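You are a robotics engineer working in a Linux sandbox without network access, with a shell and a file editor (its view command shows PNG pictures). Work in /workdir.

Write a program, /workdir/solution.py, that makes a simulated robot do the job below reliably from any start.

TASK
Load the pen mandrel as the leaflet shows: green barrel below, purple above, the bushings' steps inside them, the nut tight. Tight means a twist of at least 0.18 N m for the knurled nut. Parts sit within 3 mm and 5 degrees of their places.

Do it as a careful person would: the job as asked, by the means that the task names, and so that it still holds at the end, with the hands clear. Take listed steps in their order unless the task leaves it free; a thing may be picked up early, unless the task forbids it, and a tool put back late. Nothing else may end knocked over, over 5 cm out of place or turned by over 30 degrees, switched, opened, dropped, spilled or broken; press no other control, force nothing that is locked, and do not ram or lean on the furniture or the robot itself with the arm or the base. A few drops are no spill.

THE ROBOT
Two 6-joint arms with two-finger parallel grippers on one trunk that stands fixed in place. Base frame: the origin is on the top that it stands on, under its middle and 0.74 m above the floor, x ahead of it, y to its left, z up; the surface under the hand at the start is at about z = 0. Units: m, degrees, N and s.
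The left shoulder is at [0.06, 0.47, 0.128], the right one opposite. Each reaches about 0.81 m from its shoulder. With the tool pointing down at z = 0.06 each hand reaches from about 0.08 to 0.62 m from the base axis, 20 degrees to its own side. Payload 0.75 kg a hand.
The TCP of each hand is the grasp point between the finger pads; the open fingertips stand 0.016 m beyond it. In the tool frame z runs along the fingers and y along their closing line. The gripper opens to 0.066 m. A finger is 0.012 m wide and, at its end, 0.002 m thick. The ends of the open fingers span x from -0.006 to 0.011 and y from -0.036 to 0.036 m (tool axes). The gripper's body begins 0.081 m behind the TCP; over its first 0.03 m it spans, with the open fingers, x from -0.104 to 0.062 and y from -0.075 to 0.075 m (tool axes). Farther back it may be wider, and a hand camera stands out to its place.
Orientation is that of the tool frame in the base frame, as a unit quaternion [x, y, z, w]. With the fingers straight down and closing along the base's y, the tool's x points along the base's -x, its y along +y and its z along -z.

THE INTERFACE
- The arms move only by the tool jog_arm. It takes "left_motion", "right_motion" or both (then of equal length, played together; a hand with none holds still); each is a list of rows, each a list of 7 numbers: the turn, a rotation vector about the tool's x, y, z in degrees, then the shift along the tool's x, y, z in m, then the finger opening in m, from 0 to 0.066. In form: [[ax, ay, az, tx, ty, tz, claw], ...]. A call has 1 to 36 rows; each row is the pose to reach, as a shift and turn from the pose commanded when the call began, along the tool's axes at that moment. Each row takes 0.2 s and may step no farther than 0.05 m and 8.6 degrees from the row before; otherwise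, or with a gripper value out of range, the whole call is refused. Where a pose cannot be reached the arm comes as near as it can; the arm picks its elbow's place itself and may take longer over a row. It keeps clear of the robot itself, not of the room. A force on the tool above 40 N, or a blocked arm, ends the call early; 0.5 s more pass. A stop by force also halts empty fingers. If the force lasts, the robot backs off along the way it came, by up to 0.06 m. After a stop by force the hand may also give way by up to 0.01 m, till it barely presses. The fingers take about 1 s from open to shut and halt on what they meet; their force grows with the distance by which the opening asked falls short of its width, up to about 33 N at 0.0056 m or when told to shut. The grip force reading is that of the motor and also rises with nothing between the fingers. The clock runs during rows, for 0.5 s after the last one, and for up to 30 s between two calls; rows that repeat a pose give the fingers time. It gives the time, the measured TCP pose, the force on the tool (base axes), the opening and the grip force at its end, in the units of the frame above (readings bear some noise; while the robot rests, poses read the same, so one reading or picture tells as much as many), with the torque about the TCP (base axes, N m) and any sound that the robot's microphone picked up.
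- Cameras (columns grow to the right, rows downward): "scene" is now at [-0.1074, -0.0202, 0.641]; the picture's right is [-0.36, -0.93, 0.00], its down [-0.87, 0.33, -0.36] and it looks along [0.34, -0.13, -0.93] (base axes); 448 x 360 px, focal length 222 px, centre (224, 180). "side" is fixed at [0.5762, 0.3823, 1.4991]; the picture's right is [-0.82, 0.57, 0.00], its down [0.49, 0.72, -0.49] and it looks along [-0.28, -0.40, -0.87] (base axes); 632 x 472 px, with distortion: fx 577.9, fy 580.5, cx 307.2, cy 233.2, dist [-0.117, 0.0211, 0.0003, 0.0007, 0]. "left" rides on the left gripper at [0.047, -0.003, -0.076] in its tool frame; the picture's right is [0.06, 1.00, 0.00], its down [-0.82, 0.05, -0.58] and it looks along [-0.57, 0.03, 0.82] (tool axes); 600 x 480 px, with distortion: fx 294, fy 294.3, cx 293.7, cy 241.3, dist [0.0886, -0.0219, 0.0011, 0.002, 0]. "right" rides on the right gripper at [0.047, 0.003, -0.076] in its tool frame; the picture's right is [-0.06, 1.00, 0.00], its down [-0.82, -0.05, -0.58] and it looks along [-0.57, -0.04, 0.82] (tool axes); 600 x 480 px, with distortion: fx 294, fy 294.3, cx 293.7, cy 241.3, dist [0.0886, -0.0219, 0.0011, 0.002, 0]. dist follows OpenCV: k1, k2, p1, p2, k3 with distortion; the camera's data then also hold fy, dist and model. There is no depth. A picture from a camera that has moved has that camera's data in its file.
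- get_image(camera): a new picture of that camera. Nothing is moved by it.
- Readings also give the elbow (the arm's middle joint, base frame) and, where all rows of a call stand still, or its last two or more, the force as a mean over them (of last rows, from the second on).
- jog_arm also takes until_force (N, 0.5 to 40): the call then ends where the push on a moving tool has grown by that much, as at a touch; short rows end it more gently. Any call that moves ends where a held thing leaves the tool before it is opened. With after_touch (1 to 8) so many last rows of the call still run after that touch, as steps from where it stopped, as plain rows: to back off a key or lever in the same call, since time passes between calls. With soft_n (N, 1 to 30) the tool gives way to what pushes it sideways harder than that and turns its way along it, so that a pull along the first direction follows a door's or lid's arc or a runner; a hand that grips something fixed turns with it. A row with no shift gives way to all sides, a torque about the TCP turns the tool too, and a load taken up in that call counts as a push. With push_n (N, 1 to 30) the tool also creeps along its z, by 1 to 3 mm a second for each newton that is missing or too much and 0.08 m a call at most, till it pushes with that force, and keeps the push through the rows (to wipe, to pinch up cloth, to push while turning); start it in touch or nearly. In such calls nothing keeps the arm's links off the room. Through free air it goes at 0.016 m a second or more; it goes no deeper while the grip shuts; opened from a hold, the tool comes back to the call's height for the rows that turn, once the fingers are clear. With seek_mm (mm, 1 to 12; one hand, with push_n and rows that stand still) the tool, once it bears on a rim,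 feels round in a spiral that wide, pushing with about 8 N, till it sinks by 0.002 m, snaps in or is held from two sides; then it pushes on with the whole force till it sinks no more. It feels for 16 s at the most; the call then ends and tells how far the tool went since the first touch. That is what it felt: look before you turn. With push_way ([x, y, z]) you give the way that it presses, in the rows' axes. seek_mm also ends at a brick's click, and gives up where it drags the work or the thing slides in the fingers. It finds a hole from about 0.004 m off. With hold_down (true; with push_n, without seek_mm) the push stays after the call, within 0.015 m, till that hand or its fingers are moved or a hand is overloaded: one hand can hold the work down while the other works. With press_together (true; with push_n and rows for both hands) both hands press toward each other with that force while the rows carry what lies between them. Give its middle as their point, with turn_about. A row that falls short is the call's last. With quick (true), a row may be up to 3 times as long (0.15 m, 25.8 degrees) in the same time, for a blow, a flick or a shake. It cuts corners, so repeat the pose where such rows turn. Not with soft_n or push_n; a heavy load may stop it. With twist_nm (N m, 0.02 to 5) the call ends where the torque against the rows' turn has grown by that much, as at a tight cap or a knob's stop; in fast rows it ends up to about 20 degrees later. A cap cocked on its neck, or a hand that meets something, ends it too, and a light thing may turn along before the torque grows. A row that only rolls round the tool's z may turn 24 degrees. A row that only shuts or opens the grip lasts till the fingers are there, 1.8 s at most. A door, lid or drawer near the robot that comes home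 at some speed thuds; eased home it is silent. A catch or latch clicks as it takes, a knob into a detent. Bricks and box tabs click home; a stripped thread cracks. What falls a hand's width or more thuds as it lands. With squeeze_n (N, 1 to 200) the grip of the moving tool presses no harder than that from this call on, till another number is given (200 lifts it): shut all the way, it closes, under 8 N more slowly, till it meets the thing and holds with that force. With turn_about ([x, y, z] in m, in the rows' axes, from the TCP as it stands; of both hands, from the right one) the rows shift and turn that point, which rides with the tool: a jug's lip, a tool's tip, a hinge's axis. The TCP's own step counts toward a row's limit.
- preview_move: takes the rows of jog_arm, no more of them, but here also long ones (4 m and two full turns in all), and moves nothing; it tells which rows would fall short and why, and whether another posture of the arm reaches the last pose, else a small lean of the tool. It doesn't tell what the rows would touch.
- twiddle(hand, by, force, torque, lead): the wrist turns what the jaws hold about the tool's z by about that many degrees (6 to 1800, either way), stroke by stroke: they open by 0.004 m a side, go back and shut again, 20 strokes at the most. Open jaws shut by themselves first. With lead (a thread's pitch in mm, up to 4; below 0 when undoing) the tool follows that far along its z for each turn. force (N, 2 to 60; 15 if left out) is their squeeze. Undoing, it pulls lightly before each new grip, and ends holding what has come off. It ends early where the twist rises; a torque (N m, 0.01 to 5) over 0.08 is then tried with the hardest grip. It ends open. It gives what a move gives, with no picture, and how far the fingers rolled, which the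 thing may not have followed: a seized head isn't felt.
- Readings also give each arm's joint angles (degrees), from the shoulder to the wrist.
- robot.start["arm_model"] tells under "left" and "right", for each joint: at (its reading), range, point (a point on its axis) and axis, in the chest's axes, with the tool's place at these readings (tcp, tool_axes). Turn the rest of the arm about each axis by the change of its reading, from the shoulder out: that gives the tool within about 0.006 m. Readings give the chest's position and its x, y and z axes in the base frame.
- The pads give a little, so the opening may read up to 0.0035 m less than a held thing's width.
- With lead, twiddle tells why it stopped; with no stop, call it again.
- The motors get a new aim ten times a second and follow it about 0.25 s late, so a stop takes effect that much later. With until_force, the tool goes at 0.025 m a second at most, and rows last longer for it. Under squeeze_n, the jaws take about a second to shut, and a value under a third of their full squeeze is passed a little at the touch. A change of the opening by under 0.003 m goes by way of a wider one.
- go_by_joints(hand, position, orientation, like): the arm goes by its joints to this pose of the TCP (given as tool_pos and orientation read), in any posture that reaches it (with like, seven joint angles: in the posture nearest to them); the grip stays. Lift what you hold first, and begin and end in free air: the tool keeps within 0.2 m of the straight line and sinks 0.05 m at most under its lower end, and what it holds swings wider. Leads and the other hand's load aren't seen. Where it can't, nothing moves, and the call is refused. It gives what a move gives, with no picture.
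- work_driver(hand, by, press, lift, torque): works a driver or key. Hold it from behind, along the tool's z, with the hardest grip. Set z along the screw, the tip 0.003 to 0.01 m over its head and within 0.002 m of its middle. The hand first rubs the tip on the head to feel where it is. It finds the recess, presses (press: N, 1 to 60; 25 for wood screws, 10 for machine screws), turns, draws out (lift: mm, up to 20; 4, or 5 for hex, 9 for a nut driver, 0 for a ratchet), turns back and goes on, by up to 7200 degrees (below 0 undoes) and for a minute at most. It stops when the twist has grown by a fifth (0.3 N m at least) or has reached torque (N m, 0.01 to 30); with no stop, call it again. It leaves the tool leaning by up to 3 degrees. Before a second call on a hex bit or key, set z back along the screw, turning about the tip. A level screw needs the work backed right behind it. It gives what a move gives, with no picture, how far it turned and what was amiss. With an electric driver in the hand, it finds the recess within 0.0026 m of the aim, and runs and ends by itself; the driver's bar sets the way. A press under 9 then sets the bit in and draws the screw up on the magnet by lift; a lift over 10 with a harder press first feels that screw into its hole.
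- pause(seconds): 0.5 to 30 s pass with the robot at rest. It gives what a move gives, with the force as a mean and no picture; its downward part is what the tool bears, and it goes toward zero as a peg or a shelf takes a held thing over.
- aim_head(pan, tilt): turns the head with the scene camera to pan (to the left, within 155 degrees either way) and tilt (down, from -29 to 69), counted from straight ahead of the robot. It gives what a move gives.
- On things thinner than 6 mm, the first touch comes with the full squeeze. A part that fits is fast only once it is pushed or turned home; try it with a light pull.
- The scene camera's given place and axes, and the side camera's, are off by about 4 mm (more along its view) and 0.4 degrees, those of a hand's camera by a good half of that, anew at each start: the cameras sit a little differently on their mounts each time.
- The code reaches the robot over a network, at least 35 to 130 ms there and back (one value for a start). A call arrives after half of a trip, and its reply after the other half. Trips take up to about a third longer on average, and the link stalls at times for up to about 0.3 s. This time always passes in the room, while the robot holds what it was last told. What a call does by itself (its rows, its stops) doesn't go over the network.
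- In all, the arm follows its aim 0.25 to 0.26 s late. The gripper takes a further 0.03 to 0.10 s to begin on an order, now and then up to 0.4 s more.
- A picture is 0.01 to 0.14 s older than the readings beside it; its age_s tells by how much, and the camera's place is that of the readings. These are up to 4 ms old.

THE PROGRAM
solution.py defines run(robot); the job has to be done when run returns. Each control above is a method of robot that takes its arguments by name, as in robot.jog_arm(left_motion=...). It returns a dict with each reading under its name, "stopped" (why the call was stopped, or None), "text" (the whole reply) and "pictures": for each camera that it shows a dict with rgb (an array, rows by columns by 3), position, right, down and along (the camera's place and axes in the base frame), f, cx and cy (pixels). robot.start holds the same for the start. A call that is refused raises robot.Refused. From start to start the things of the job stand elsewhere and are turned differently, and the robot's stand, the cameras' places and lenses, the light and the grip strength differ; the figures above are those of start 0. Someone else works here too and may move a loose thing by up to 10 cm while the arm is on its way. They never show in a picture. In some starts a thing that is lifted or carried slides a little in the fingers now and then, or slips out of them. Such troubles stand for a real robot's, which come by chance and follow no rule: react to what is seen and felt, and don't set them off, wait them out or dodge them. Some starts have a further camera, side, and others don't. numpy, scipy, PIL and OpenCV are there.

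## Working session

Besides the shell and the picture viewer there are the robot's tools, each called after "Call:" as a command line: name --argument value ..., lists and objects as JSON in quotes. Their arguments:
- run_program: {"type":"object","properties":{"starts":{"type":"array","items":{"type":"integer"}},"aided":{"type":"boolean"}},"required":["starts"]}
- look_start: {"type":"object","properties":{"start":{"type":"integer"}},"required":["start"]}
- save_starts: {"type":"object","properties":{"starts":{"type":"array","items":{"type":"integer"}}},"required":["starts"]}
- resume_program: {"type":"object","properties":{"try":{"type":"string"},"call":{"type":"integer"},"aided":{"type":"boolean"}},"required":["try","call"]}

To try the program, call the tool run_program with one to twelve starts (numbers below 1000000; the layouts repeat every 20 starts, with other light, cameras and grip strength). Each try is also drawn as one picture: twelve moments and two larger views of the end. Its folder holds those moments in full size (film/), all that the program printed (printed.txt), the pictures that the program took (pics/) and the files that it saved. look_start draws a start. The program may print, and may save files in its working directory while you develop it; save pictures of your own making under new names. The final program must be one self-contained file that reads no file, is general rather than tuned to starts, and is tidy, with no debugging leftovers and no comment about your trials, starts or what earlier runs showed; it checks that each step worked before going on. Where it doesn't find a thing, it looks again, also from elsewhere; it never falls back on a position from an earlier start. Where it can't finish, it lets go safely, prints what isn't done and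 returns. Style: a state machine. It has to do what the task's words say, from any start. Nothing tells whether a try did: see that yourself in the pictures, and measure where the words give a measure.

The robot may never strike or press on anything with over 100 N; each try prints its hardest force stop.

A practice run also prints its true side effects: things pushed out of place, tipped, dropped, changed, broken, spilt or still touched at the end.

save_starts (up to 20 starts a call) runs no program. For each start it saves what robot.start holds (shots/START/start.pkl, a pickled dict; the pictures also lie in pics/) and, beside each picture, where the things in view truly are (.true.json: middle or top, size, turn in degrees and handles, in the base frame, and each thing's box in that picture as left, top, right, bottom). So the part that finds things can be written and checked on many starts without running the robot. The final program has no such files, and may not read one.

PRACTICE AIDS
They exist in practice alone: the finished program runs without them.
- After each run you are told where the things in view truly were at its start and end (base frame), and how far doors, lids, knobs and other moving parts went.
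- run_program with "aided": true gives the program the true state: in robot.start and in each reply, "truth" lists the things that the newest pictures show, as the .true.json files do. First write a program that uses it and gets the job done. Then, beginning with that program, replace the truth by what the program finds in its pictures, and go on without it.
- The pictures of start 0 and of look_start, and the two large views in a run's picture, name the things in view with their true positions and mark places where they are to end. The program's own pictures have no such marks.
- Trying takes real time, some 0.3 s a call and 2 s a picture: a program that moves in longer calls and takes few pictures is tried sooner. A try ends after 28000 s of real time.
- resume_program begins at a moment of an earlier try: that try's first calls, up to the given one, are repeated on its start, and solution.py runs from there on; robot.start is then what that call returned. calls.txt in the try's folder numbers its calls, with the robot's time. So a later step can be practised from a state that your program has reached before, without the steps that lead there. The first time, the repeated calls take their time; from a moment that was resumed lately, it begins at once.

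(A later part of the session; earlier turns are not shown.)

```bash
cd /workdir && cat src/d_arm.py src/e_scene.py
```

```text
# ---------------------------------------------------------------- the arm

class Trouble(Exception):
    """A step did not work."""


class Lost(Trouble):
    """The held part has left the fingers."""


class Moved(Trouble):
    """The mandrel is not where it was."""


class Arm:
    """The right arm. Its poses are the readings, corrected by what the hand camera has shown."""

    # How far each joint trails its command; for the shoulder, per metre of reach.
    PLAY = np.radians([0.2, 1.7, 0.58, 0.17, 0.25, 0.2])
    # The likely size of the errors: joint offsets, sag, the camera's tilt, the base's tilt and height.
    ERRORS = np.append(np.radians([1.5, 1.5, 2, 2, 4] + [2] * 3 + [0.4] * 3 + [0.4] * 2), 2 * MM)
    WIDE = 0.066

    def __init__(self, robot):
        self.robot = robot
        model, chest = robot.start["arm_model"]["right"], np.array(robot.start["chest position"])
        self.real = [i for i, axis in enumerate(model["axis"]) if any(axis)]
        self.home = np.radians(model["at"])[self.real]
        self.home_tool = model["tcp"] + chest, Rotation.from_matrix(np.transpose(model["tool_axes"])).as_matrix()
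        self.hinges = unit(np.array(model["axis"])[self.real])
        self.pivots = np.array(model["point"])[self.real] + chest
        self.shoulder = self.pivots[1]
        self.errors = np.zeros(len(self.ERRORS))
        self.lag = np.zeros(6)
        self.claw = self.WIDE
        self.held = None
        self.read(robot.start)
        self.mounts = []
        self.note_mount(Picture(robot.start["pictures"]["right"]))
        self.eye, self.view = self.nominal_eye, self.nominal_view

    # Kinematics

    def forward(self, joints):
        """The tool's position and axes at these joint angles, and its twist for a turn of each joint."""
        axes, shift, hinges, pivots = np.eye(3), np.zeros(3), [], []
        for hinge, pivot, step in zip(self.hinges, self.pivots, turn(self.hinges * (joints - self.home)[:, None])):
            hinges.append(axes @ hinge)
            pivots.append(axes @ pivot + shift)
            axes, shift = axes @ step, shift + axes @ (pivot - step @ pivot)
        position = axes @ self.home_tool[0] + shift
        return position, axes @ self.home_tool[1], np.hstack([hinges, np.cross(hinges, position - pivots)]).T

    @staticmethod
    def joint_steps(jacobian, by):
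        weights = np.array([0.2] * 3 + [1] * 3)
        weighted = jacobian * weights[:, None]
        return np.linalg.solve(weighted.T @ weighted + 4e-5 * np.eye(6), weighted.T @ (by * weights))

    def correction(self, joints, errors):
        """The shift and turn that take the tool from where it is read to where it is."""
        position, axes, jacobian = self.forward(joints)
        weight = -(jacobian[3:].T + np.cross(jacobian[:3].T, axes[:, 2] * -0.12))[:, 2]
        offsets = np.append(0, errors[:5])
        offsets[[1, 2, 4]] += errors[5:8] * weight[[1, 2, 4]]
        true_position, true_axes, _ = self.forward(joints + offsets)
        tilt = turn([*errors[11:13], 0])
        true_position = self.shoulder + tilt @ (true_position - self.shoulder) + errors[13] * UP
        spin = tilt @ true_axes @ axes.T
        return true_position - spin @ position, spin

    def true_pose(self, reading, errors):
        joints, position, axes = reading
        shift, spin = self.correction(joints, errors)
        return shift + spin @ position, spin @ axes

    def read(self, reply):
        self.reading = (np.radians(reply["right_joint angles"])[self.real], np.array(reply["right_tool_pos"]),
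                        Rotation.from_quat(reply["right_orientation"]).as_matrix())
        self.force, self.torque = np.array(reply["right_ft_force"]), np.array(reply["right_ft_torque"])
        self.opening = reply["right_opening"]

    @property
    def pose(self):
        return self.true_pose(self.reading, self.errors)

    @property
    def position(self):
        return self.pose[0]

    @property
    def axes(self):
        return self.pose[1]

    def outward(self, point):
        return bearing(point - self.shoulder)

    def elbow_height(self, pose):
        """How high the elbow stands with the tool at a pose."""
        elbow, wrist = self.pivots[[2, 4]]
        span = pose[0] - pose[1][:, 2] * np.linalg.norm(self.home_tool[0] - wrist) - self.shoulder
        upper, fore, reach = np.linalg.norm([elbow - self.shoulder, wrist - elbow, span], axis=1)
        bend = np.arccos(min((upper ** 2 + reach ** 2 - fore ** 2) / (2 * upper * reach), 1))
        return self.shoulder[2] + upper * np.sin(np.arcsin(span[2] / reach) + bend)

    def gap(self, pose, balls):
        """The least distance from the hand at a pose to these balls: [x, y, z, radius]."""
        jaw = (self.claw or self.opening) / 2 / MM
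        boxes = np.array([[-104, 62, 75, -250, -81], [20, 75, 25, -110, -60], [-35, 30, jaw + 32, -81, -45],
                          [-24, 20, jaw + 32, -45, -20], [-15, 13, jaw + 20, -20, -2], [-8, 11, jaw + 13, -2, 7],
                          [-4, 11, jaw + 7, 7, 16]]) * MM
        low, high = boxes[:, [0, 2, 3]] * [1, -1, 1], boxes[:, [1, 2, 4]]
        local = ((balls[:, :3] - pose[0]) @ pose[1])[:, None]
        return (np.linalg.norm(np.maximum(low - local, local - high).clip(0), axis=2) - balls[:, 3:]).min()

    # Motion

    def play(self, position):
        return self.PLAY * [1, np.linalg.norm((position - self.shoulder)[:2]), 1, 1, 1, 1]

    def plan(self, poses):
        """Rows through these poses, each leading the joints by their play; and the lead and travel at the end."""
        joints, lag, travel, last = self.reading[0], self.lag, np.zeros(6), self.pose
        jacobian = self.forward(joints)[2]
        origin, frame = twisted(*self.reading[1:], jacobian @ lag)
        rows = []
        for pose in poses:
            steps = self.joint_steps(jacobian, twist(*last, *pose))
            joints, travel, last = joints + steps, travel * (travel * steps > 0) + steps, pose
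            shift, spin = self.correction(joints, self.errors)
            aim = spin.T @ (pose[0] - shift), spin.T @ pose[1]
            *reached, jacobian = self.forward(joints)
            joints = joints + self.joint_steps(jacobian, twist(*reached, *aim))
            lag = np.clip(lag + 8 * steps, -self.play(pose[0]), self.play(pose[0]))
            position, axes = twisted(*aim, jacobian @ lag)
            rows.append([*np.degrees(rotvec(frame.T @ axes)), *(position - origin) @ frame, self.claw])
        return np.array(rows).tolist(), lag, travel

    def path(self, poses, pace, spin=6.5):
        """Poses on straight lines through the given ones, at most pace metres and spin degrees apart."""
        steps, last = [], self.pose
        for pose in poses:
            by = twist(*last, *pose)
            count = int(max(np.linalg.norm(by[3:]) / pace, np.degrees(np.linalg.norm(by[:3])) / spin)) + 1
            steps += [twisted(*last, by * (k + 1) / count) for k in range(count)]
            last = pose
        return steps

    def call(self, control, **arguments):
        """Uses a control of the robot. Tells whether it ran to its end, and keeps the reply."""
        self.reply = control(**arguments)
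        self.read(self.reply)
        if self.reply["stopped"]:
            self.lag = np.zeros(6)
        if self.held and self.opening < self.held.body.radius:
            raise Lost("the part left the fingers")
        return not self.reply["stopped"] and "out of reach" not in self.reply["text"]

    def follow(self, poses, **options):
        """Takes the tool through these poses, one to a row. Tells whether it got to the last."""
        for first in range(0, len(poses), 30):
            part = poses[first:first + 30]
            rows, lag, travel = self.plan(part)
            if not self.call(self.robot.jog_arm, right_motion=rows, **options):
                self.lag = lag * (not self.reply["stopped"])
                return False
            play = self.play(self.position)
            short = self.joint_steps(self.forward(self.reading[0])[2], twist(*self.pose, *part[-1]))
            self.lag = np.where(np.abs(travel) > 2 * play, lag, np.clip(lag + short, -play, play))
        return True

    def move(self, *poses, pace=0.035, **options):
        return self.follow(self.path(poses, pace), **options)

    def settle(self, pose, within=0.7 * MM, tries=5):
        """Nudges the tool till it is at the pose or bears on something. Gives the distance that is left."""
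        for _ in range(tries):
            off = twist(*self.pose, *pose)
            if np.linalg.norm(off * [0.05, 0.05, 0.02, 1, 1, 0.5]) < within or not self.move(pose):
                break
            if np.linalg.norm(self.force) > 18:
                break
        return np.linalg.norm(self.position - pose[0])

    def ease(self):
        """Lifts the tool till it bears on nothing."""
        for _ in range(4):
            if self.force[2] > 11:
                self.move(raised(self.pose, 1.5 * MM))

    def stay(self, rows, **options):
        return self.call(self.robot.jog_arm, right_motion=[[0, 0, 0, 0, 0, 0, self.claw]] * rows, **options)

    def roll(self, by, rows, **options):
        """Rolls the tool clockwise about its fingers. Tells whether it got all the way."""
        motion = [[0, 0, by * (row + 1) / rows, 0, 0, 0, self.claw] for row in range(rows)]
        return self.call(self.robot.jog_arm, right_motion=motion, **options)

    def grip(self, claw, **options):
        self.claw = claw
        self.stay(3, **options)

    def in_reach(self, *poses):
        rows = self.plan(self.path(poses, 0.06, 20))[0]
        return "every row is in reach" in self.robot.preview_move(right_motion=rows[-36:])["text"]

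    # The hand camera

    def note_mount(self, picture):
        """Averages where the robot believes its camera to sit on the tool."""
        _, position, axes = self.reading
        self.mounts.append(((picture.eye - position) @ axes, axes.T @ picture.axes))
        eyes, views = zip(*self.mounts)
        self.nominal_eye = np.mean(eyes, axis=0)
        self.nominal_view = Rotation.from_matrix(np.array(views)).mean().as_matrix()

    def picture(self, data=None):
        picture = Picture(data or self.robot.get_image(camera="right")["pictures"]["right"])
        self.note_mount(picture)
        axes = picture.axes @ self.nominal_view.T
        picture.reading = self.reading = self.reading[0], picture.eye - axes @ self.nominal_eye, axes
        self.place(picture, self.errors)
        self.mask_fingers(picture)
        return picture

    def place(self, picture, errors):
        """Sets a picture's camera where these errors of the arm put it."""
        position, axes = self.true_pose(picture.reading, errors)
        axes = axes @ turn(errors[8:11])
        picture.eye, picture.axes = position + axes @ self.eye, axes @ self.view

    def finger_corners(self):
        """For each finger, in the tool frame: up its inner edge, its two tip corners, up its outer edge."""
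        corners = np.array([[-15.6, 4.1, -24], [-0.7, -0.1, 16], [9.6, -0.1, 16], [12.1, 14.1, -4]]) * MM
        corners[:, 1] += self.opening / 2
        return corners * [1, -1, 1], corners

    def mask_fingers(self, picture):
        mask = np.zeros(picture.blocked.shape, np.uint8)
        width, height = picture.size
        position, axes = self.pose
        for corners, side in zip(self.finger_corners(), (0, width)):
            inner, near_tip, far_tip, _ = picture.project(position + corners @ axes.T)
            base = near_tip + (inner - near_tip) * (height - near_tip[1]) / (inner[1] - near_tip[1])
            outline = [base, near_tip, far_tip, (side, far_tip[1] + 20), (side, height)]
            cv2.fillPoly(mask, [np.round(outline).astype(np.int32)], 1)
        picture.blocked = cv2.dilate(mask, np.ones((5, 5), np.uint8)) > 0

    def find_fingers(self, picture):
        """Learns from the fingers' outline where the camera really sits. Tells if the outline fits."""
        edges = np.vstack([line(a + (b - a) * 0.1, b + (a - b) * 0.1, 14) for corners in self.finger_corners()
                           for a, b in zip(corners, corners[1:])])
        picture.eye, picture.axes, picture.blocked = self.eye, self.view, picture.blocked & False
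        shift = climb(lambda trials, width: picture.support(shifted(edges, -trials), width),
                      np.full(3, 3 * MM), (6, 5, 4, 3, 2, 1.5))
        for reach in (4, 2, 2):
            matches = picture.match(shifted(edges, -shift), reach)
            shift = least_squares(lambda x: picture.misfit(shifted(edges, -x), matches), shift,
                                  loss="cauchy", f_scale=0.4, x_scale=MM).x
        fits = picture.agreement(shifted(edges, -shift)) > 0.6
        if fits:
            self.eye = self.eye + shift
        return fits


# ---------------------------------------------------------------- the board and the stand

@dataclass
class Scene:
    """Where the board lies, where the mandrel stands on it, and how many parts are on their seats."""
    board: np.ndarray
    yaw: float
    foot: np.ndarray
    loaded: int = 0

    def change(self, by):
        self.board, self.foot = self.board + [*by[:2], 0], self.foot + [*by[3:5], 0]
        self.yaw += np.degrees(by[2])

    def stand(self):
        solids, foot = [], self.foot
        for body in (DISC, COLLAR, SHAFT, THREAD):
            solids.append(Solid(body, foot))
            foot = solids[-1].top
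        return solids

    def seats(self):
        """Every part as it is to sit on the rod."""
        solids, top = [], self.stand()[1].top
        for kind in ORDER:
            solids.append(Solid(kind.body, top - kind.sunk * UP))
            top = solids[-1].top
        return solids

    def stack(self):
        return self.seats()[:self.loaded]

    @property
    def tip(self):
        return self.stand()[-1].top

    def board_points(self):
        points = grid(BOARD_LENGTH / 2 - 0.01, 0.01)
        points = points[(np.abs(points[:, 0]) > MAT_WIDTH / 2) & (np.abs(points[:, 1]) < BOARD_WIDTH / 2 - 0.005)]
        return at_height(self.board, BOARD_TOP) + points @ [heading(self.yaw), heading(self.yaw + 90)]

    def mat_corners(self):
        middle = at_height(self.board, MAT_TOP)
        return [middle + heading(self.yaw + yaw) * 0.75 * MAT_WIDTH for yaw in range(45, 360, 90)]

    def off_middle(self, point):
        return [abs((point - self.board) @ heading(self.yaw + quarter)) for quarter in (0, 90)]

    def surrounds(self, point):
        """Whether a part could stand at this point: on the board or near it, and beside the mandrel's base."""
        along, across = self.off_middle(point)
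        return max(along - BOARD_LENGTH / 2, across - BOARD_WIDTH / 2) < 0.1 and apart(point, self.foot) > DISC.radius

    def room(self, point, taken):
        """How free a point of the board is from the board's rim and from these points."""
        along, across = self.off_middle(point)
        rim = min(BOARD_LENGTH / 2 - along, BOARD_WIDTH / 2 - across)
        return min(1.5 * rim, *(apart(point, other) for other in taken))

    def ground(self, point):
        """The height of the board, the mat or the table under a point."""
        along, across = self.off_middle(point)
        if max(along, across) < MAT_WIDTH / 2:
            return MAT_TOP
        return BOARD_TOP if along < BOARD_LENGTH / 2 and across < BOARD_WIDTH / 2 else 0.0

    def board_edges(self, eye):
        edges = np.vstack([slab_edges(self.board, self.yaw, BOARD_LENGTH, BOARD_WIDTH, 0, BOARD_TOP, eye, 0.012),
                           slab_edges(self.board, self.yaw, MAT_WIDTH, MAT_WIDTH, BOARD_TOP, MAT_TOP, eye, 0.005)])
        return unhidden(edges, eye, self.stand()[:1])

    def stand_edges(self, eye, others=()):
        solids = self.stand()
        return np.vstack([solid.edges(eye, [*solids[1:], *self.stack(), *others]) for solid in solids])

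    def stack_edges(self, eye, others=()):
        stack = self.stack()
        return [solid.edges(eye, [*stack, self.stand()[2], *others])[::3] for solid in stack]

    def edges(self, eye):
        return np.vstack([self.board_edges(eye), self.stand_edges(eye)])


def find_disc(picture):
    """The feet of all teal patches that have the size and the outline of the mandrel's base, best first."""
    teal = ndimage.binary_opening((picture.red < -0.16) & (np.abs(picture.blue) < 0.2))
    found = []
    for pixel, area in picture.blobs(teal, 150):
        middle = picture.on_plane(pixel, MAT_TOP + DISC.length * 0.7)
        if middle is None or not 0.3 < area / (np.pi * (DISC.radius * picture.scale(middle)) ** 2) < 1.8:
            continue
        foot = at_height(middle, MAT_TOP)
        edges = Solid(DISC, foot).edges(picture.eye)
        shift = climb(lambda trials, width: picture.support(shifted(edges, trials), width),
                      np.full(2, 8 * MM), (3, 2, 1), 240)
        found.append((picture.support(shifted(edges, shift)), foot + [*shift, 0]))
    return [foot for _, foot in sorted(found, key=lambda item: -item[0])]


def find_scene(picture):
    """The mandrel on its board, as a picture from afar shows them; None if it doesn't."""
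    for foot in find_disc(picture):
        shifts = grid(0.03, 0.006)
        trials = []
        for yaw in range(0, 180, 2):
            edges = Scene(foot, yaw, foot).board_edges(picture.eye)
            merit = picture.support(shifted(edges, shifts), 1.5)
            trials.append((merit.max(), yaw, tuple(shifts[merit.argmax()])))
        merit, yaw, shift = max(trials)
        if merit > 0.33:
            return Scene(foot + [*shift, 0], yaw, foot)
    return None


def align(picture, edges_from, spread):
    """Moves a picture's camera, within about spread, till the given edges lie on the picture's."""
    edges = edges_from(picture.eye)
    edges = edges[(np.abs(picture.project(edges[:, :3]) - picture.size / 2) < picture.size * 0.6).all(axis=1)]
    widths = np.geomspace(max(2, spread[0] * picture.focal[0] * 0.8), 1.5, 10)
    by = climb(lambda trials, width: picture.support(moved(edges, trials, picture.eye), width), spread, widths)
    for reach in (4, 3, 2):
        matches = picture.match(moved(edges, by, picture.eye), reach)
        by = least_squares(lambda x: np.append(tamed(picture.misfit(moved(edges, x, picture.eye), matches), reach / 4),
                                               x / spread), by, x_scale=spread).x
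    back = turn(-by[:3])
    picture.eye, picture.axes = picture.eye - back @ by[3:], back @ picture.axes


def calibrate(arm, scene, pictures):
    """Fits the arm's errors and the scene to pictures whose cameras have been aligned with it."""
    views = []
    for picture in pictures:
        board, stand = scene.board_edges(picture.eye), scene.stand_edges(picture.eye)
        views.append((picture, board, stand, picture.match(np.vstack([board, stand]), 2.5)))
    spread = np.append(arm.ERRORS, [0.02, 0.02, 0.1, 0.02, 0.02])

    def misfit(x):
        errors, (bx, by, spin, sx, sy) = x[:-5], x[-5:]
        rows = [x / spread]
        for picture, board, stand, matches in views:
            arm.place(picture, errors)
            edges = np.vstack([moved(board, [0, 0, spin, bx, by, 0], scene.board), stand + [sx, sy, 0, 0, 0, 0]])
            rows.append(0.3 * tamed(picture.misfit(edges, matches), 2))
        return np.concatenate(rows)

    x = least_squares(misfit, np.append(arm.errors, np.zeros(5)), x_scale=spread, ftol=1e-4).x
    arm.errors = x[:-5]
    for picture in pictures:
        arm.place(picture, arm.errors)
    scene.change(x[-5:])
```

```bash
cd /workdir && cat src/f_parts.py
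```

```text
# ---------------------------------------------------------------- the parts

LEAST_MERIT = 0.36   # how well a part's outline must fit from afar to be worth a closer look


@dataclass(eq=False)
class Sighting:
    """A loose part: for each kind that it might be, how well that fits and where it then stands."""
    merit: dict
    solid: dict

    @property
    def likeliest(self):
        return self.solid[max(self.merit, key=self.merit.get)]


def outline(kind, solid, eye, others=()):
    """The visible edges of a loose part; a step that it stands on is taken to be in its socket."""
    edges = solid.edges(eye, others)
    if kind.socketed and solid.axis[2] > 0.9:
        edges = edges[(edges[:, :3] - solid.foot) @ solid.axis > STEP - 0.1 * MM]
    return edges


def tint(picture, kind, solid):
    """The share of the part's patch in the picture that has the part's colour."""
    across = unit(np.cross(solid.axis, picture.eye - solid.foot))
    points = np.array([solid.foot + solid.axis * solid.body.length * height + across * solid.body.radius * side
                       for height in np.linspace(0.4, 1, 7) for side in np.linspace(-0.8, 0.8, 7)])
    pixels = picture.project(points)
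    pixels = np.round(pixels[picture.shows(pixels)]).astype(int)
    values = (plane[pixels[:, 1], pixels[:, 0]] for plane in (picture.red, picture.blue, picture.light))
    return COLOURS[kind.colour](*values).sum() / max(len(pixels), 20)


def in_view(picture, solid):
    return picture.shows(picture.project(np.array([solid.foot, solid.middle, solid.top]))).sum() >= 2


def quality(picture, edges):
    return (picture.support(edges) + picture.agreement(edges)) / 2


def shifts_along(*directions):
    return np.hstack([np.zeros((len(directions), 3)), directions])


def turns_about(*rotvecs):
    return np.hstack([np.radians(rotvecs), np.zeros((len(rotvecs), 3))])


def refine(picture, edges, centre, ways, start=None):
    """The twist about centre that lays edges on the picture's: a sum of the given ways, each of its likely size."""
    x = np.zeros(len(ways)) if start is None else start
    for reach in (3, 2, 1.5):
        matches = picture.match(moved(edges, x @ ways, centre), reach)
        x = least_squares(lambda x: np.append(tamed(picture.misfit(moved(edges, x @ ways, centre), matches), 0.6), x),
                          x, ftol=1e-4).x
    return x @ ways


def locate(picture, kind, solid, reach):
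    """The part where the picture shows it, within reach of where it is expected, and how well it fits."""
    pitch = 1 / picture.scale(solid.middle)
    for span, width in ((reach, max(1.0, reach / pitch / 20)), (3 * pitch, 1.0)):
        shifts, trials = grid(span, width * pitch), []
        for yaw in np.radians((-10, -5, 0, 5, 10)) if solid.lies else (0,):
            turned = solid.moved([0, 0, yaw, 0, 0, 0], solid.middle)
            merit = picture.support(shifted(outline(kind, turned, picture.eye), shifts), width)
            trials.append((merit.max(), Solid(solid.body, turned.foot + [*shifts[merit.argmax()], 0], turned.axis)))
        solid = best_of(trials)[1]
    ways = np.vstack([shifts_along(*np.diag([3, 3, 0.7]) * MM), turns_about([0, 0, 3 * solid.lies])])
    solid = solid.moved(refine(picture, outline(kind, solid, picture.eye), solid.middle, ways), solid.middle)
    return solid, quality(picture, outline(kind, solid, picture.eye))


def is_there(solid, merit):
    """Whether a close look bears a part out. One that lies mirrors the board, so its outline is fainter."""
    return merit > (0.36 if solid.lies else 0.45)


def locate_held(picture, solid, axes, pads):
    """The part that is held at pads by a tool with these axes, which may have slid or tipped, and how well it fits."""
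    across, closing, along = axes.T

    def fit(solid, give):
        ways = np.vstack([shifts_along(across * 2 * MM, closing * 0.6 * MM, along * give * MM),
                          turns_about(closing * 2 * give, across * 0.5)])
        for spread in (1.0, 0.25):
            steps = spread * np.linspace(-2.5, 2.5, 15)
            trials = np.stack(np.meshgrid(steps, [0], steps, steps, [0]), axis=-1).reshape(-1, 5)
            merit = picture.support(moved(solid.edges(picture.eye)[::2], trials @ ways, pads), 1 + 1.5 * spread)
            best = (merit * np.exp(-0.01 * (trials ** 2).sum(axis=1))).argmax()
            solid = solid.moved(trials[best] @ ways, pads)
        solid = solid.moved(refine(picture, solid.edges(picture.eye), pads, ways), pads)
        return solid, quality(picture, solid.edges(picture.eye))

    as_gripped, slid = fit(solid, 0.3), fit(solid, 3)
    return slid if slid[1] > as_gripped[1] + 0.05 else as_gripped


def standing(kind, point, scene):
    return Solid(kind.body, at_height(point, scene.ground(point) + 2 * MM * kind.socketed))


def lying(kind, point, scene, yaw):
    middle = at_height(point, scene.ground(point) + kind.body.radius)
    return Solid(kind.body, middle - heading(yaw) * kind.body.length / 2, heading(yaw))


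def spots(pictures, scene, colour, height, least):
    """Where patches of a colour, of a part's size, are on the board or near it, if so high over the ground."""
    found = []
    for picture in pictures:
        mask = COLOURS[colour](picture.red, picture.blue, picture.light)
        if colour in ("black", "steel"):
            mask &= ~picture.covered_by(scene.mat_corners())
        for pixel, area in picture.blobs(ndimage.binary_opening(ndimage.binary_closing(mask, iterations=2)), 10):
            point = picture.on_plane(pixel, BOARD_TOP + height)
            if point is not None and scene.surrounds(point) and least < area / picture.scale(point) ** 2 < 0.05 ** 2:
                found.append(picture.on_plane(pixel, scene.ground(point) + height))
    return found


def clusters(points, width, least):
    """The middles of the groups of at least so many points, the fullest first."""
    middles = []
    while points:
        group = max(([other for other in points if apart(other, point) < width] for point in points), key=len)
        middles += [np.mean(group, axis=0)] * (len(group) >= least)
        points = [point for point in points if not any(point is other for other in group)]
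    return middles


def lying_spots(pictures, scene, kind):
    return clusters(spots(pictures, scene, kind.colour, kind.body.radius, kind.body.radius ** 2), 8 * MM, 2)


def weigh(pictures, kind, solid, others):
    """How well the nearest pictures together support a guess, and the place near it where they do."""
    shifts, votes, weights = grid(9 * MM, 0.75 * MM), [], []
    side = round(len(shifts) ** 0.5)
    pictures = [picture for picture in pictures if in_view(picture, solid)]
    pictures = sorted(pictures, key=lambda picture: np.linalg.norm(picture.eye - solid.foot))[:4]
    for picture in pictures:
        edges = outline(kind, solid, picture.eye, others)
        if len(edges) > 20:
            merit = picture.support(shifted(edges[::len(edges) // 100 + 1], shifts)).reshape(side, side)
            votes.append(0.4 * merit + 0.6 * ndimage.maximum_filter(merit, 3))
            weights.append(picture.scale(solid.middle))
    if not votes:
        return 0.0, solid
    merit = np.average(votes, axis=0, weights=weights).ravel()
    solid = Solid(solid.body, solid.foot + [*shifts[merit.argmax()], 0], solid.axis)
    colour = np.mean([tint(picture, kind, solid) for picture in pictures])
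    return merit.max() * min(1.0, 0.5 + colour / 0.5) * (1.0 if len(votes) > 1 else 0.8), solid


def weigh_lying(pictures, kind, point, scene):
    """How well the pictures support a part that lies near a point, and how it then lies."""
    yaws = np.arange(0, 180 if kind.reversible else 360, 20)
    for turns in ((-7, 0, 7), (-3, 0, 3), ()):
        merit, solid = best_of(weigh(pictures, kind, lying(kind, point, scene, yaw), scene.stand()) for yaw in yaws)
        point, yaws = solid.middle, np.add(bearing(solid.axis), turns)
    return merit, solid


def find_parts(pictures, scene, kinds, fallen=None):
    """The loose parts of these kinds that the pictures show; one of the fallen kind may lie on its side."""
    rated = []
    for kind in kinds:
        for point in clusters(spots(pictures, scene, kind.colour, 0.7 * kind.body.length, 20 * MM ** 2), 5 * MM, 1):
            rated.append((*weigh(pictures, kind, standing(kind, point, scene), scene.stand()), kind))
        if kind is fallen:
            for point in lying_spots(pictures, scene, kind):
                rated.append((*weigh_lying(pictures, kind, point, scene), kind))
    found = []
    for merit, solid, kind in sorted(rated, key=lambda item: -item[0]):
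        same = [part for part in found if apart(part.likeliest.middle, solid.middle) < 14 * MM]
        if same:
            same[0].merit.setdefault(kind, merit)
            same[0].solid.setdefault(kind, solid)
        elif merit > LEAST_MERIT:
            found.append(Sighting({kind: merit}, {kind: solid}))
    return found


def assign(sightings, wanted):
    """Shares the sightings out among the wanted kinds so that they fit best together: (kind, sighting) pairs."""
    merit = np.array([[part.merit.get(kind, 0.0) for part in sightings] for kind in wanted])
    return [(wanted[row], sightings[column]) for row, column in zip(*linear_sum_assignment(-merit ** 2))
            if merit[row, column] > LEAST_MERIT]
```

```bash
cd /workdir && sed -n 1,420p src/g_job.py
```

```text
# ---------------------------------------------------------------- the job

OVER_TIP = 0.038        # how high fingers and parts pass over the rod's tip
ELBOW_ROOM = 0.065      # and how high the elbow does
UPRIGHT_DEPTH = 0.075   # how far below the tip the upright hand may go
LEAN = 47               # the lean at which the hand passes beside the rod
LEANING_DEPTH = 0.119   # how far below the tip the leaning hand may go
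FLAT_DEPTH = 0.045      # and how far the hand that leans still more
LYING_LEAN = -30        # the lean at which the hand takes a part that lies
PADS = np.array([3, 0, 7]) * MM
PAD_TIPS = np.array([2.5, 0, 11.5]) * MM
OPEN = 0.045
FULL_GRIP, RUNNING_GRIP, LIGHT_GRIP = 200, 15, 4
STROKE = 288            # how far one stroke turns the nut
SEATING_TORQUE = 0.1
TIGHT_TORQUE = 0.28     # the 0.18 N m that the nut needs, and the wrist's friction that shows in the reading
PATIENCE = 5            # how many troubles one part may give


class Job:
    """The state machine. Each state is a method that returns the next one."""

    def __init__(self, robot):
        self.robot, self.arm = robot, Arm(robot)
        self.scene = None
        self.loose = []         # the parts that are still on the board
        self.homes = []         # the kinds and feet of the parts as they stood at first, on pegs and in sockets
        self.part = None        # the loose part that is wanted next
        self.hold = None        # the hand's swing and lean for taking it, and the point of the pads that is to meet it
        self.misses = []        # the swings and leans with which it was not got
        self.tip = None         # the rod's tip, as the hand camera last showed it from above
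        self.placed = None      # the part that is on the rod but not yet on its seat
        self.strokes = 0        # how often the nut has been gripped and turned
        self.tight = False
        self.troubles = [0] * (len(ORDER) + 1)

    # What is known

    @property
    def loaded(self):
        return self.scene.loaded if self.scene else 0

    @property
    def kind(self):
        return ORDER[self.loaded]

    @property
    def yaw(self):
        """The hand's heading at the rod."""
        return self.arm.outward(self.scene.foot)

    @property
    def across(self):
        """The heading across the board, away from the robot."""
        scene = self.scene
        return scene.yaw + 90 * np.sign((scene.board - self.arm.shoulder) @ heading(scene.yaw + 90))

    @property
    def seat(self):
        """The part that is wanted next, as it is to sit on the rod."""
        return self.scene.seats()[self.loaded]

    def held(self):
        return self.arm.held.out_of(*self.arm.pose)

    def held_lean(self):
        """The hand's lean at which the held part is upright."""
        along, _, down = self.arm.held.axis
        return np.degrees(np.arctan2(-along, -down))

    def clearance(self, pose, but=None):
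        """The gap between the arm, with its hand at this pose, and the things on the board or behind it."""
        scene = self.scene
        solids = [*scene.stand()[1:], *scene.stack(), *(part.likeliest for part in self.loose if part is not but)]
        balls = [[*(solid.foot + solid.axis * height), solid.body.radius] for solid in solids
                 for height in np.arange(solid.body.length - 5 * MM, 0, -8 * MM)]
        balls += [[*(scene.foot + heading(yaw) * (DISC.radius - 0.011) + 0.011 * UP), 0.011]
                  for yaw in range(0, 360, 10)]
        for kind, foot in self.homes:
            if kind.socketed and not (but and apart(foot, but.likeliest.foot) < 5 * MM):
                balls += [[*(foot + heading(scene.yaw + yaw) * 0.012), 7 * MM] for yaw in range(45, 360, 90)]
        behind, huge = heading(self.across), 10.0
        balls += [[*(scene.board + behind * (BOARD_WIDTH / 2 + 0.05) + huge * unit(behind - UP / 2)), huge]]
        return min(self.arm.gap(pose, np.array(balls)), self.arm.elbow_height(pose) - scene.tip[2] - ELBOW_ROOM)

    def is_free(self, pose):
        """Whether the empty hand can go straight to a pose."""
        arm = self.arm
        return (not arm.held and all(self.clearance(step) > 0.025 for step in arm.path([pose], 0.02))
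                and arm.in_reach(pose))

    # Moving

    def passing_height(self, axes):
        """The height at which a tool with these axes, and what it holds, passes over the rod's tip."""
        corners = [[0, 0, 0.016], [0.075, 0, -0.06], *([self.arm.held.foot] if self.arm.held else [])]
        return self.scene.tip[2] + OVER_TIP - (corners @ axes[2]).min()

    def route(self, pose):
        """The poses that lead up, over the rod's tip and down to this one."""
        arm = self.arm
        height = max(self.passing_height(axes) for axes in (arm.axes, pose[1], tool_axes(0)))
        ends = []
        for position, axes in (arm.pose, pose):
            yaw = arm.outward(position)
            over = at_height(arm.shoulder + heading(yaw) * np.clip(apart(position, arm.shoulder), 0.17, 0.4), height)
            clear = position + (over - position) * [0.3, 0.3, 0]
            aloft = tool_axes(bearing(axes[:, 1]) - 90) if axes[2, 0] > 0 else axes
            unwound = [(over, tool_axes(yaw))] if angle(axes[:, 1], heading(yaw + 90)) > 45 else []
            ends.append([(at_height(position, max(position[2], 0.05)), axes),
                         (at_height(clear, max(position[2], 0.12)), axes), (over, aloft), *unwound])
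        return [*ends[0], *reversed(ends[1]), pose]

    def go(self, pose, direct=False):
        if not self.arm.move(*([pose] if direct else self.route(pose))):
            raise Trouble("the hand did not get where it was sent")

    def over_rod(self, turn_by=0, back=0.0):
        yaw = self.yaw + turn_by
        axes = tool_axes(yaw)
        return at_height(self.scene.foot - heading(yaw) * back, self.passing_height(axes)), axes

    def beside_rod(self, height=0.16):
        return at_height(self.scene.foot - heading(self.yaw) * 0.05, height), tool_axes(self.yaw, LEAN)

    def carrying(self, foot, lean=None):
        """The pose that holds the part's foot at this point; the part is upright unless a lean is given."""
        axes = tool_axes(self.yaw, self.held_lean() if lean is None else lean)
        return foot - axes @ self.arm.held.foot, axes

    def down_to(self, foot):
        """Lowers the held part till its foot is at this point or it bears on something. Gives what is left."""
        for _ in range(2):
            if self.arm.move(self.carrying(foot), pace=0.005, until_force=18):
                break
        return self.held().foot[2] - foot[2]

    def feel_in(self, spread):
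        """Rubs the held part round on what it bears on, till it sinks in."""
        self.arm.stay(2, push_n=8, seek_mm=spread, push_way=(-UP @ self.arm.axes).tolist())
        self.arm.lag = np.zeros(6)

    def lean_to(self, lean):
        """Swings the hand about the held part, which stays on the rod and turns between the pads."""
        arm, held = self.arm, self.arm.held
        grip = (PADS - held.foot) @ held.axis
        pads, centre = held.foot + grip * held.axis, self.tip - 0.05 * UP
        self.down_to(centre - grip * UP)
        arm.stay(3, squeeze_n=LIGHT_GRIP)
        slack = np.degrees(2 * (held.body.bore - SHAFT.radius) / held.body.length) * np.sign(lean - self.held_lean())
        leans = np.linspace(self.held_lean(), lean + slack, int(abs(lean - self.held_lean()) / 3) + 3)
        for part in np.array_split([*leans[1:], lean + slack / 2, lean], 3):
            if not arm.follow([(centre - tool_axes(self.yaw, to) @ pads, tool_axes(self.yaw, to)) for to in part]):
                raise Trouble("the hand could not lean over")
        arm.stay(3, squeeze_n=FULL_GRIP)
        axes = tool_axes(self.yaw, lean)
        arm.held = Solid(held.body, centre - grip * UP).into(centre - axes @ pads, axes)

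    def let_go(self):
        """Opens the fingers and takes the hand off the rod."""
        arm = self.arm
        arm.held = None
        arm.grip(OPEN)
        if angle(arm.axes[:, 2], -UP) > LEAN - 10:
            self.go(self.beside_rod(arm.position[2] + 0.015), direct=True)
        else:
            self.go((at_height(arm.position, self.over_rod()[0][2]), arm.axes), direct=True)

    # Looking

    def look(self):
        picture = self.arm.picture()
        picture.balance(self.scene.board_points())
        return picture

    def board_views(self, swing=0, height=0.17):
        """Poses from which the hand camera looks over the board, two on either side of the mandrel."""
        for along in (0.19, 0.12, -0.12, -0.19):
            point = self.scene.board + heading(self.across + 90) * along - heading(self.across) * 0.005
            yield at_height(point, height), tool_axes(self.across + swing)

    def close_views(self, point):
        """Poses from which the hand camera looks at a point from close by and from several sides."""
        for swing in (-50, 0, 50):
            yield at_height(point, point[2] + 0.07), tool_axes(self.arm.outward(point) + swing)

    def tour(self, poses):
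        """Pictures from those of the poses that can be reached."""
        if not self.arm.held:
            self.arm.claw = self.arm.WIDE
        for pose in poses:
            if self.clearance(pose) > 0.01 and self.arm.in_reach(*self.route(pose)):
                self.go(pose, direct=self.is_free(pose))
                yield self.look()

    def sight_rod(self, picture, hidden_by=()):
        """Lays the stand and what is on it over the picture. Gives the twist about the tip that this takes."""
        scene = self.scene
        stand = scene.stand_edges(picture.eye, hidden_by)
        edges = np.vstack([stand, *scene.stack_edges(picture.eye, hidden_by)])
        ways = np.vstack([shifts_along(*np.diag([2, 2, 0.7]) * MM), turns_about(*np.diag([0.5, 0.5, 0.01]))])
        start = climb(lambda trials, width: picture.support(moved(edges, trials @ ways, scene.tip), width),
                      np.full(6, 1.2), (4, 3, 2.5, 2, 1.5, 1.2, 1))
        by = refine(picture, edges, scene.tip, ways, start)
        fit = max(picture.agreement(moved(rows, by, scene.tip)) for rows in (stand, edges))
        if fit < 0.45 or np.linalg.norm(by[3:]) > 6 * MM:
            raise Moved("the mandrel is not where it was")
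        return by

    def view_stack(self):
        """A picture of the mandrel from the side, with its camera placed by the stand."""
        pose = self.beside_rod(max(0.16, self.seat.foot[2] - 0.04))
        self.go(pose, direct=angle(self.arm.axes[:, 2], pose[1][:, 2]) < 10)
        picture = self.look()
        by = self.sight_rod(picture)
        back = turn(-by[:3])
        picture.eye = self.scene.tip + back @ (picture.eye - self.scene.tip - by[3:])
        picture.axes = back @ picture.axes
        return picture

    def rise(self, picture):
        """How far the part that is wanted next sits above its seat; None if it isn't on the rod."""
        solid = self.seat
        edges = outline(self.kind, solid, picture.eye, [self.scene.stand()[2]])
        play = solid.body.bore - SHAFT.radius
        trials = np.array([[*(heading(self.yaw + 90)[:2] * side), lift] for side in np.linspace(-play, play, 9)
                           for lift in np.arange(-4, 16, 0.25) * MM])
        level = np.abs(edges[:, 5]) < 0.5
        merit = sum(picture.support(shifted(edges[which], trials)) for which in (level, ~level)) / 2
        return trials[merit.argmax(), 2] if merit.max() > 0.35 else None

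    # The states that find things

    def find_mandrel(self):
        """Finds the board and the stand with the head's camera."""
        for head in (None, (-40, 65), (-70, 60), (0, 60), (-30, 45), (30, 60)):
            if head:
                self.robot.aim_head(pan=head[0], tilt=head[1])
            scene = find_scene(Picture(self.robot.get_image(camera="scene")["pictures"]["scene"]))
            if scene:
                scene.loaded, self.scene = self.loaded, scene
                return self.survey
        raise Moved("the mandrel is not to be seen")

    def survey(self):
        """Corrects the arm's readings against pictures of the stand and the board, and finds the parts in them."""
        arm, pictures = self.arm, []
        fingers = arm.held or arm.find_fingers(arm.picture())
        for picture in self.tour([self.over_rod(), self.over_rod(80), self.over_rod(-70, 0.02), self.beside_rod(),
                                  *self.board_views()]):
            if not fingers:
                fingers = arm.find_fingers(arm.picture())
                arm.place(picture, arm.errors)
            pictures.append(picture)
            doubt = 2 if len(pictures) == 1 else 1
            align(picture, self.scene.edges, doubt * np.repeat([np.radians(1.5), 4 * MM], 3))
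            calibrate(arm, self.scene, pictures)
        fits = [picture.agreement(self.scene.edges(picture.eye)) for picture in pictures]
        if not fingers or len(fits) < 3 or np.median(fits) < 0.45:
            raise Moved("the pictures do not agree with the arm's readings")
        self.tip = self.scene.tip
        self.loose = find_parts(pictures, self.scene, set(ORDER[self.loaded:]))
        self.homes = [(kind, part.solid[kind].foot) for kind, part in assign(self.loose, ORDER[self.loaded:])]
        return self.carry if arm.held else self.take_stock if any(self.troubles) else self.choose

    def search(self):
        """Looks over the board anew, each time also from elsewhere, for the parts that are still loose."""
        swing = (135, 90, -90, 45, -45)[self.troubles[self.loaded] % 5]
        pictures = list(self.tour([self.over_rod(-70, 0.02), self.over_rod(80), *self.board_views(),
                                   *reversed(list(self.board_views(swing, 0.2)))]))
        kinds = set(ORDER[self.loaded:])
        self.loose = find_parts(pictures, self.scene, kinds)
        if self.kind is not NUT:
            plain = [part.likeliest.middle for part in self.loose if max(part.merit.values()) > 0.6]
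            strays = [point for point in lying_spots(pictures, self.scene, self.kind)
                      if all(apart(point, middle) > 0.02 for middle in plain)]
            pictures += self.tour(pose for point in strays[:4] for pose in self.close_views(point))
            self.loose = find_parts(pictures, self.scene, kinds, fallen=self.kind)
        for part in self.loose:
            for kind, foot in self.homes:
                if kind in part.solid and apart(part.solid[kind].foot, foot) < 5 * MM:
                    part.merit[kind] += 0.2
        return self.choose

    def pick_out(self):
        parts = [part for kind, part in assign(self.loose, ORDER[self.loaded:]) if kind is self.kind]
        if not parts:
            raise Trouble(f"no {self.kind.name} is to be had")
        return min(parts, key=lambda part: apart(part.likeliest.foot, self.arm.shoulder))

    def choose(self):
        self.part = self.pick_out()
        return self.approach

    # The states that fetch a part

    def grasp(self, lift=0.0, spare=0.0):
        """The pose for taking the wanted part, or one that is so far above it, or so much farther from the arm."""
        solid, (swing, lean, pads) = self.part.solid[self.kind], self.hold
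        outward = self.arm.outward(solid.middle)
        yaw = (bearing(solid.axis) if solid.lies else outward) + swing
        axes = tool_axes(yaw, lean)
        height = solid.body.belly if solid.lies else self.kind.grip + 6 * MM * abs(axes[2, 0])
        aside = heading(yaw) * (heading(yaw) @ heading(outward)) * (spare + min(0.4 * lift, 6 * MM))
        return solid.foot + solid.axis * height + lift * UP + aside - axes @ pads, axes

    def standing_holds(self):
        """The ways to take a part that stands, each with a cost. Near the arm's foot the pads' edge has to do."""
        holds = [(swing, lean, 0) for swing in range(-90, 91, 10) for lean in (0, -8, -16, 12, 24)]
        holds += [(swing, lean, edge) for swing in range(-12, 13, 3) for lean in (0, -16) for edge in (0, 2, 3.5, 5)]
        for swing, lean, edge in dict.fromkeys(holds):
            pads = PADS * [self.kind is not NUT, 1, 1] + [edge * MM, 0, 0]
            yield abs(swing) / 8 + abs(lean) / 4 + edge + 15 * (lean > 0), (swing, lean, pads)

    def lying_holds(self, solid):
        """The ways to take a part that lies, each with a cost. The best let the hand set it up by leaning over."""
        for swing, lean, share in product((0, 180), (LYING_LEAN, -15, 0, 15), (0, -0.25, 0.25)):
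            sets_up = lean == LYING_LEAN and (swing == 0 or self.kind.reversible)
            twisting = angle(heading(bearing(solid.axis) + swing), heading(self.arm.outward(solid.middle)))
            pads = PAD_TIPS + share * solid.body.length * tool_axes(0, lean)[0]
            yield twisting / 30 + 15 * (not sets_up) + 12 * abs(share), (swing, lean, pads)

    def choose_hold(self):
        """Finds a hold that is in reach, and as cheap and as clear of everything as may be. Tells if there is one."""
        solid, options = self.part.solid[self.kind], []
        self.arm.claw = 2 * solid.body.radius + 0.011 if solid.lies else OPEN
        for cost, self.hold in self.lying_holds(solid) if solid.lies else self.standing_holds():
            gap = min(self.clearance(self.grasp(lift), self.part) for lift in (0, 0.05, 0.12))
            if gap > (-2 * MM if solid.lies else 4 * MM):
                options.append((cost + max(0.0, 0.015 - gap) / MM + 20 * self.misses.count(self.hold[:2]), self.hold))
        for margin in (3 * MM, 0.0):
            for _, self.hold in sorted(options, key=lambda option: option[0]):
                position, axes = self.grasp()
                if self.arm.in_reach(*self.route((position - heading(self.arm.outward(position)) * margin, axes))):
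                    return True
        return False

    def pass_over(self, reason):
        print(f"what was taken for the {self.kind.name} {reason}")
        self.loose.remove(self.part)
        return self.choose

    def approach(self):
        """Goes over the part and makes sure of it from close by."""
        part = self.part
        if not self.choose_hold():
            return self.pass_over("is out of reach")
        self.go(self.grasp(0.05))
        picture = self.look()
        close = {kind: locate(picture, kind, solid, 9 * MM) for kind, solid in part.solid.items()}
        if not any(is_there(*found) for found in close.values()):
            return self.pass_over("is not there")
        for kind, (solid, merit) in close.items():
            part.solid[kind], part.merit[kind] = solid, (2 * part.merit[kind] + merit) / 3
        return self.line_up if self.pick_out() is part else self.choose

    def line_up(self):
        """Chooses the hold anew from over the part, where the arm's reach is better known."""
        swing, lean, _ = self.hold
        if not self.choose_hold():
            return self.pass_over("is out of reach")
        if self.hold[:2] != (swing, lean):
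            self.go(self.grasp(0.05), direct=abs(self.hold[0] - swing) <= 15)
        return self.pick_up

    def pick_up(self):
        arm, part, kind = self.arm, self.part, self.kind
        arm.move(self.grasp(0.012), pace=0.008)
        arm.settle(self.grasp(0.012), within=2.5 * MM, tries=2)
        part.solid[kind], merit = locate(self.look(), kind, part.solid[kind], 5 * MM)
        if not is_there(part.solid[kind], merit + 0.05):
            raise Trouble(f"the {kind.name} is not where it was")
        self.misses.append(self.hold[:2])
        for spare in (0.0, 2 * MM, 4 * MM):
            if arm.move(self.grasp(spare=spare)):
                break
        if arm.settle(self.grasp(spare=spare), within=1 * MM, tries=7) > 4.5 * MM:
            raise Trouble(f"the fingers do not get round the {kind.name}")
        arm.ease()
        arm.grip(0.0, squeeze_n=FULL_GRIP)
        if abs(arm.opening + 0.5 * MM - 2 * kind.body.radius) > 3.5 * MM:
            raise Trouble(f"the {kind.name} is not between the fingers")
        held = part.solid[kind].into(*arm.pose)
        arm.held = held.reversed() if kind.reversible and held.axis[0] > 0.7 else held
        arm.held.foot[1] = arm.held.axis[1] = 0
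        self.loose.remove(part)
        self.placed, self.misses = None, []
        if not arm.move(raised(arm.pose, 0.02), pace=0.005):
            arm.move(self.grasp(0.02), pace=0.005)
        return self.carry

    def put_down(self):
        """Sets the held part down at the wanted part's place, and lets go."""
        arm = self.arm
        self.go(self.grasp(0.05))
        arm.move(self.grasp(0.012), self.grasp(), pace=0.005, until_force=15)
        arm.ease()
        arm.held = None
        arm.grip(2 * self.kind.body.radius + 0.011)

    def lay_out(self):
        """Lays the held part on a free place of the board, from where it can be taken the way that sets it up."""
        arm, scene, kind, part, hold = self.arm, self.scene, self.kind, self.part, self.hold
        self.try_again(f"the {kind.name} cannot be set up")
        taken = [*(foot for _, foot in self.homes), *(other.likeliest.middle for other in self.loose)]
        points = sorted(scene.board_points(), key=lambda point: -scene.room(point, taken))[:25]
        for point, aslant in product(points, (90, -90, 40)):
            self.part = Sighting({kind: 1.0}, {kind: lying(kind, point, scene, arm.outward(point) + aslant)})
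            poses = []
            for self.hold in ((0, LYING_LEAN, PAD_TIPS), hold):
                poses.append(self.grasp(spare=0.01))
            if all(self.clearance(pose) > 5 * MM and arm.in_reach(*self.route(pose)) for pose in poses):
                self.put_down()
                self.loose.append(self.part)
                return self.approach
        self.part, self.hold = part, hold
        raise Trouble(f"there is no room to turn the {kind.name}")
```

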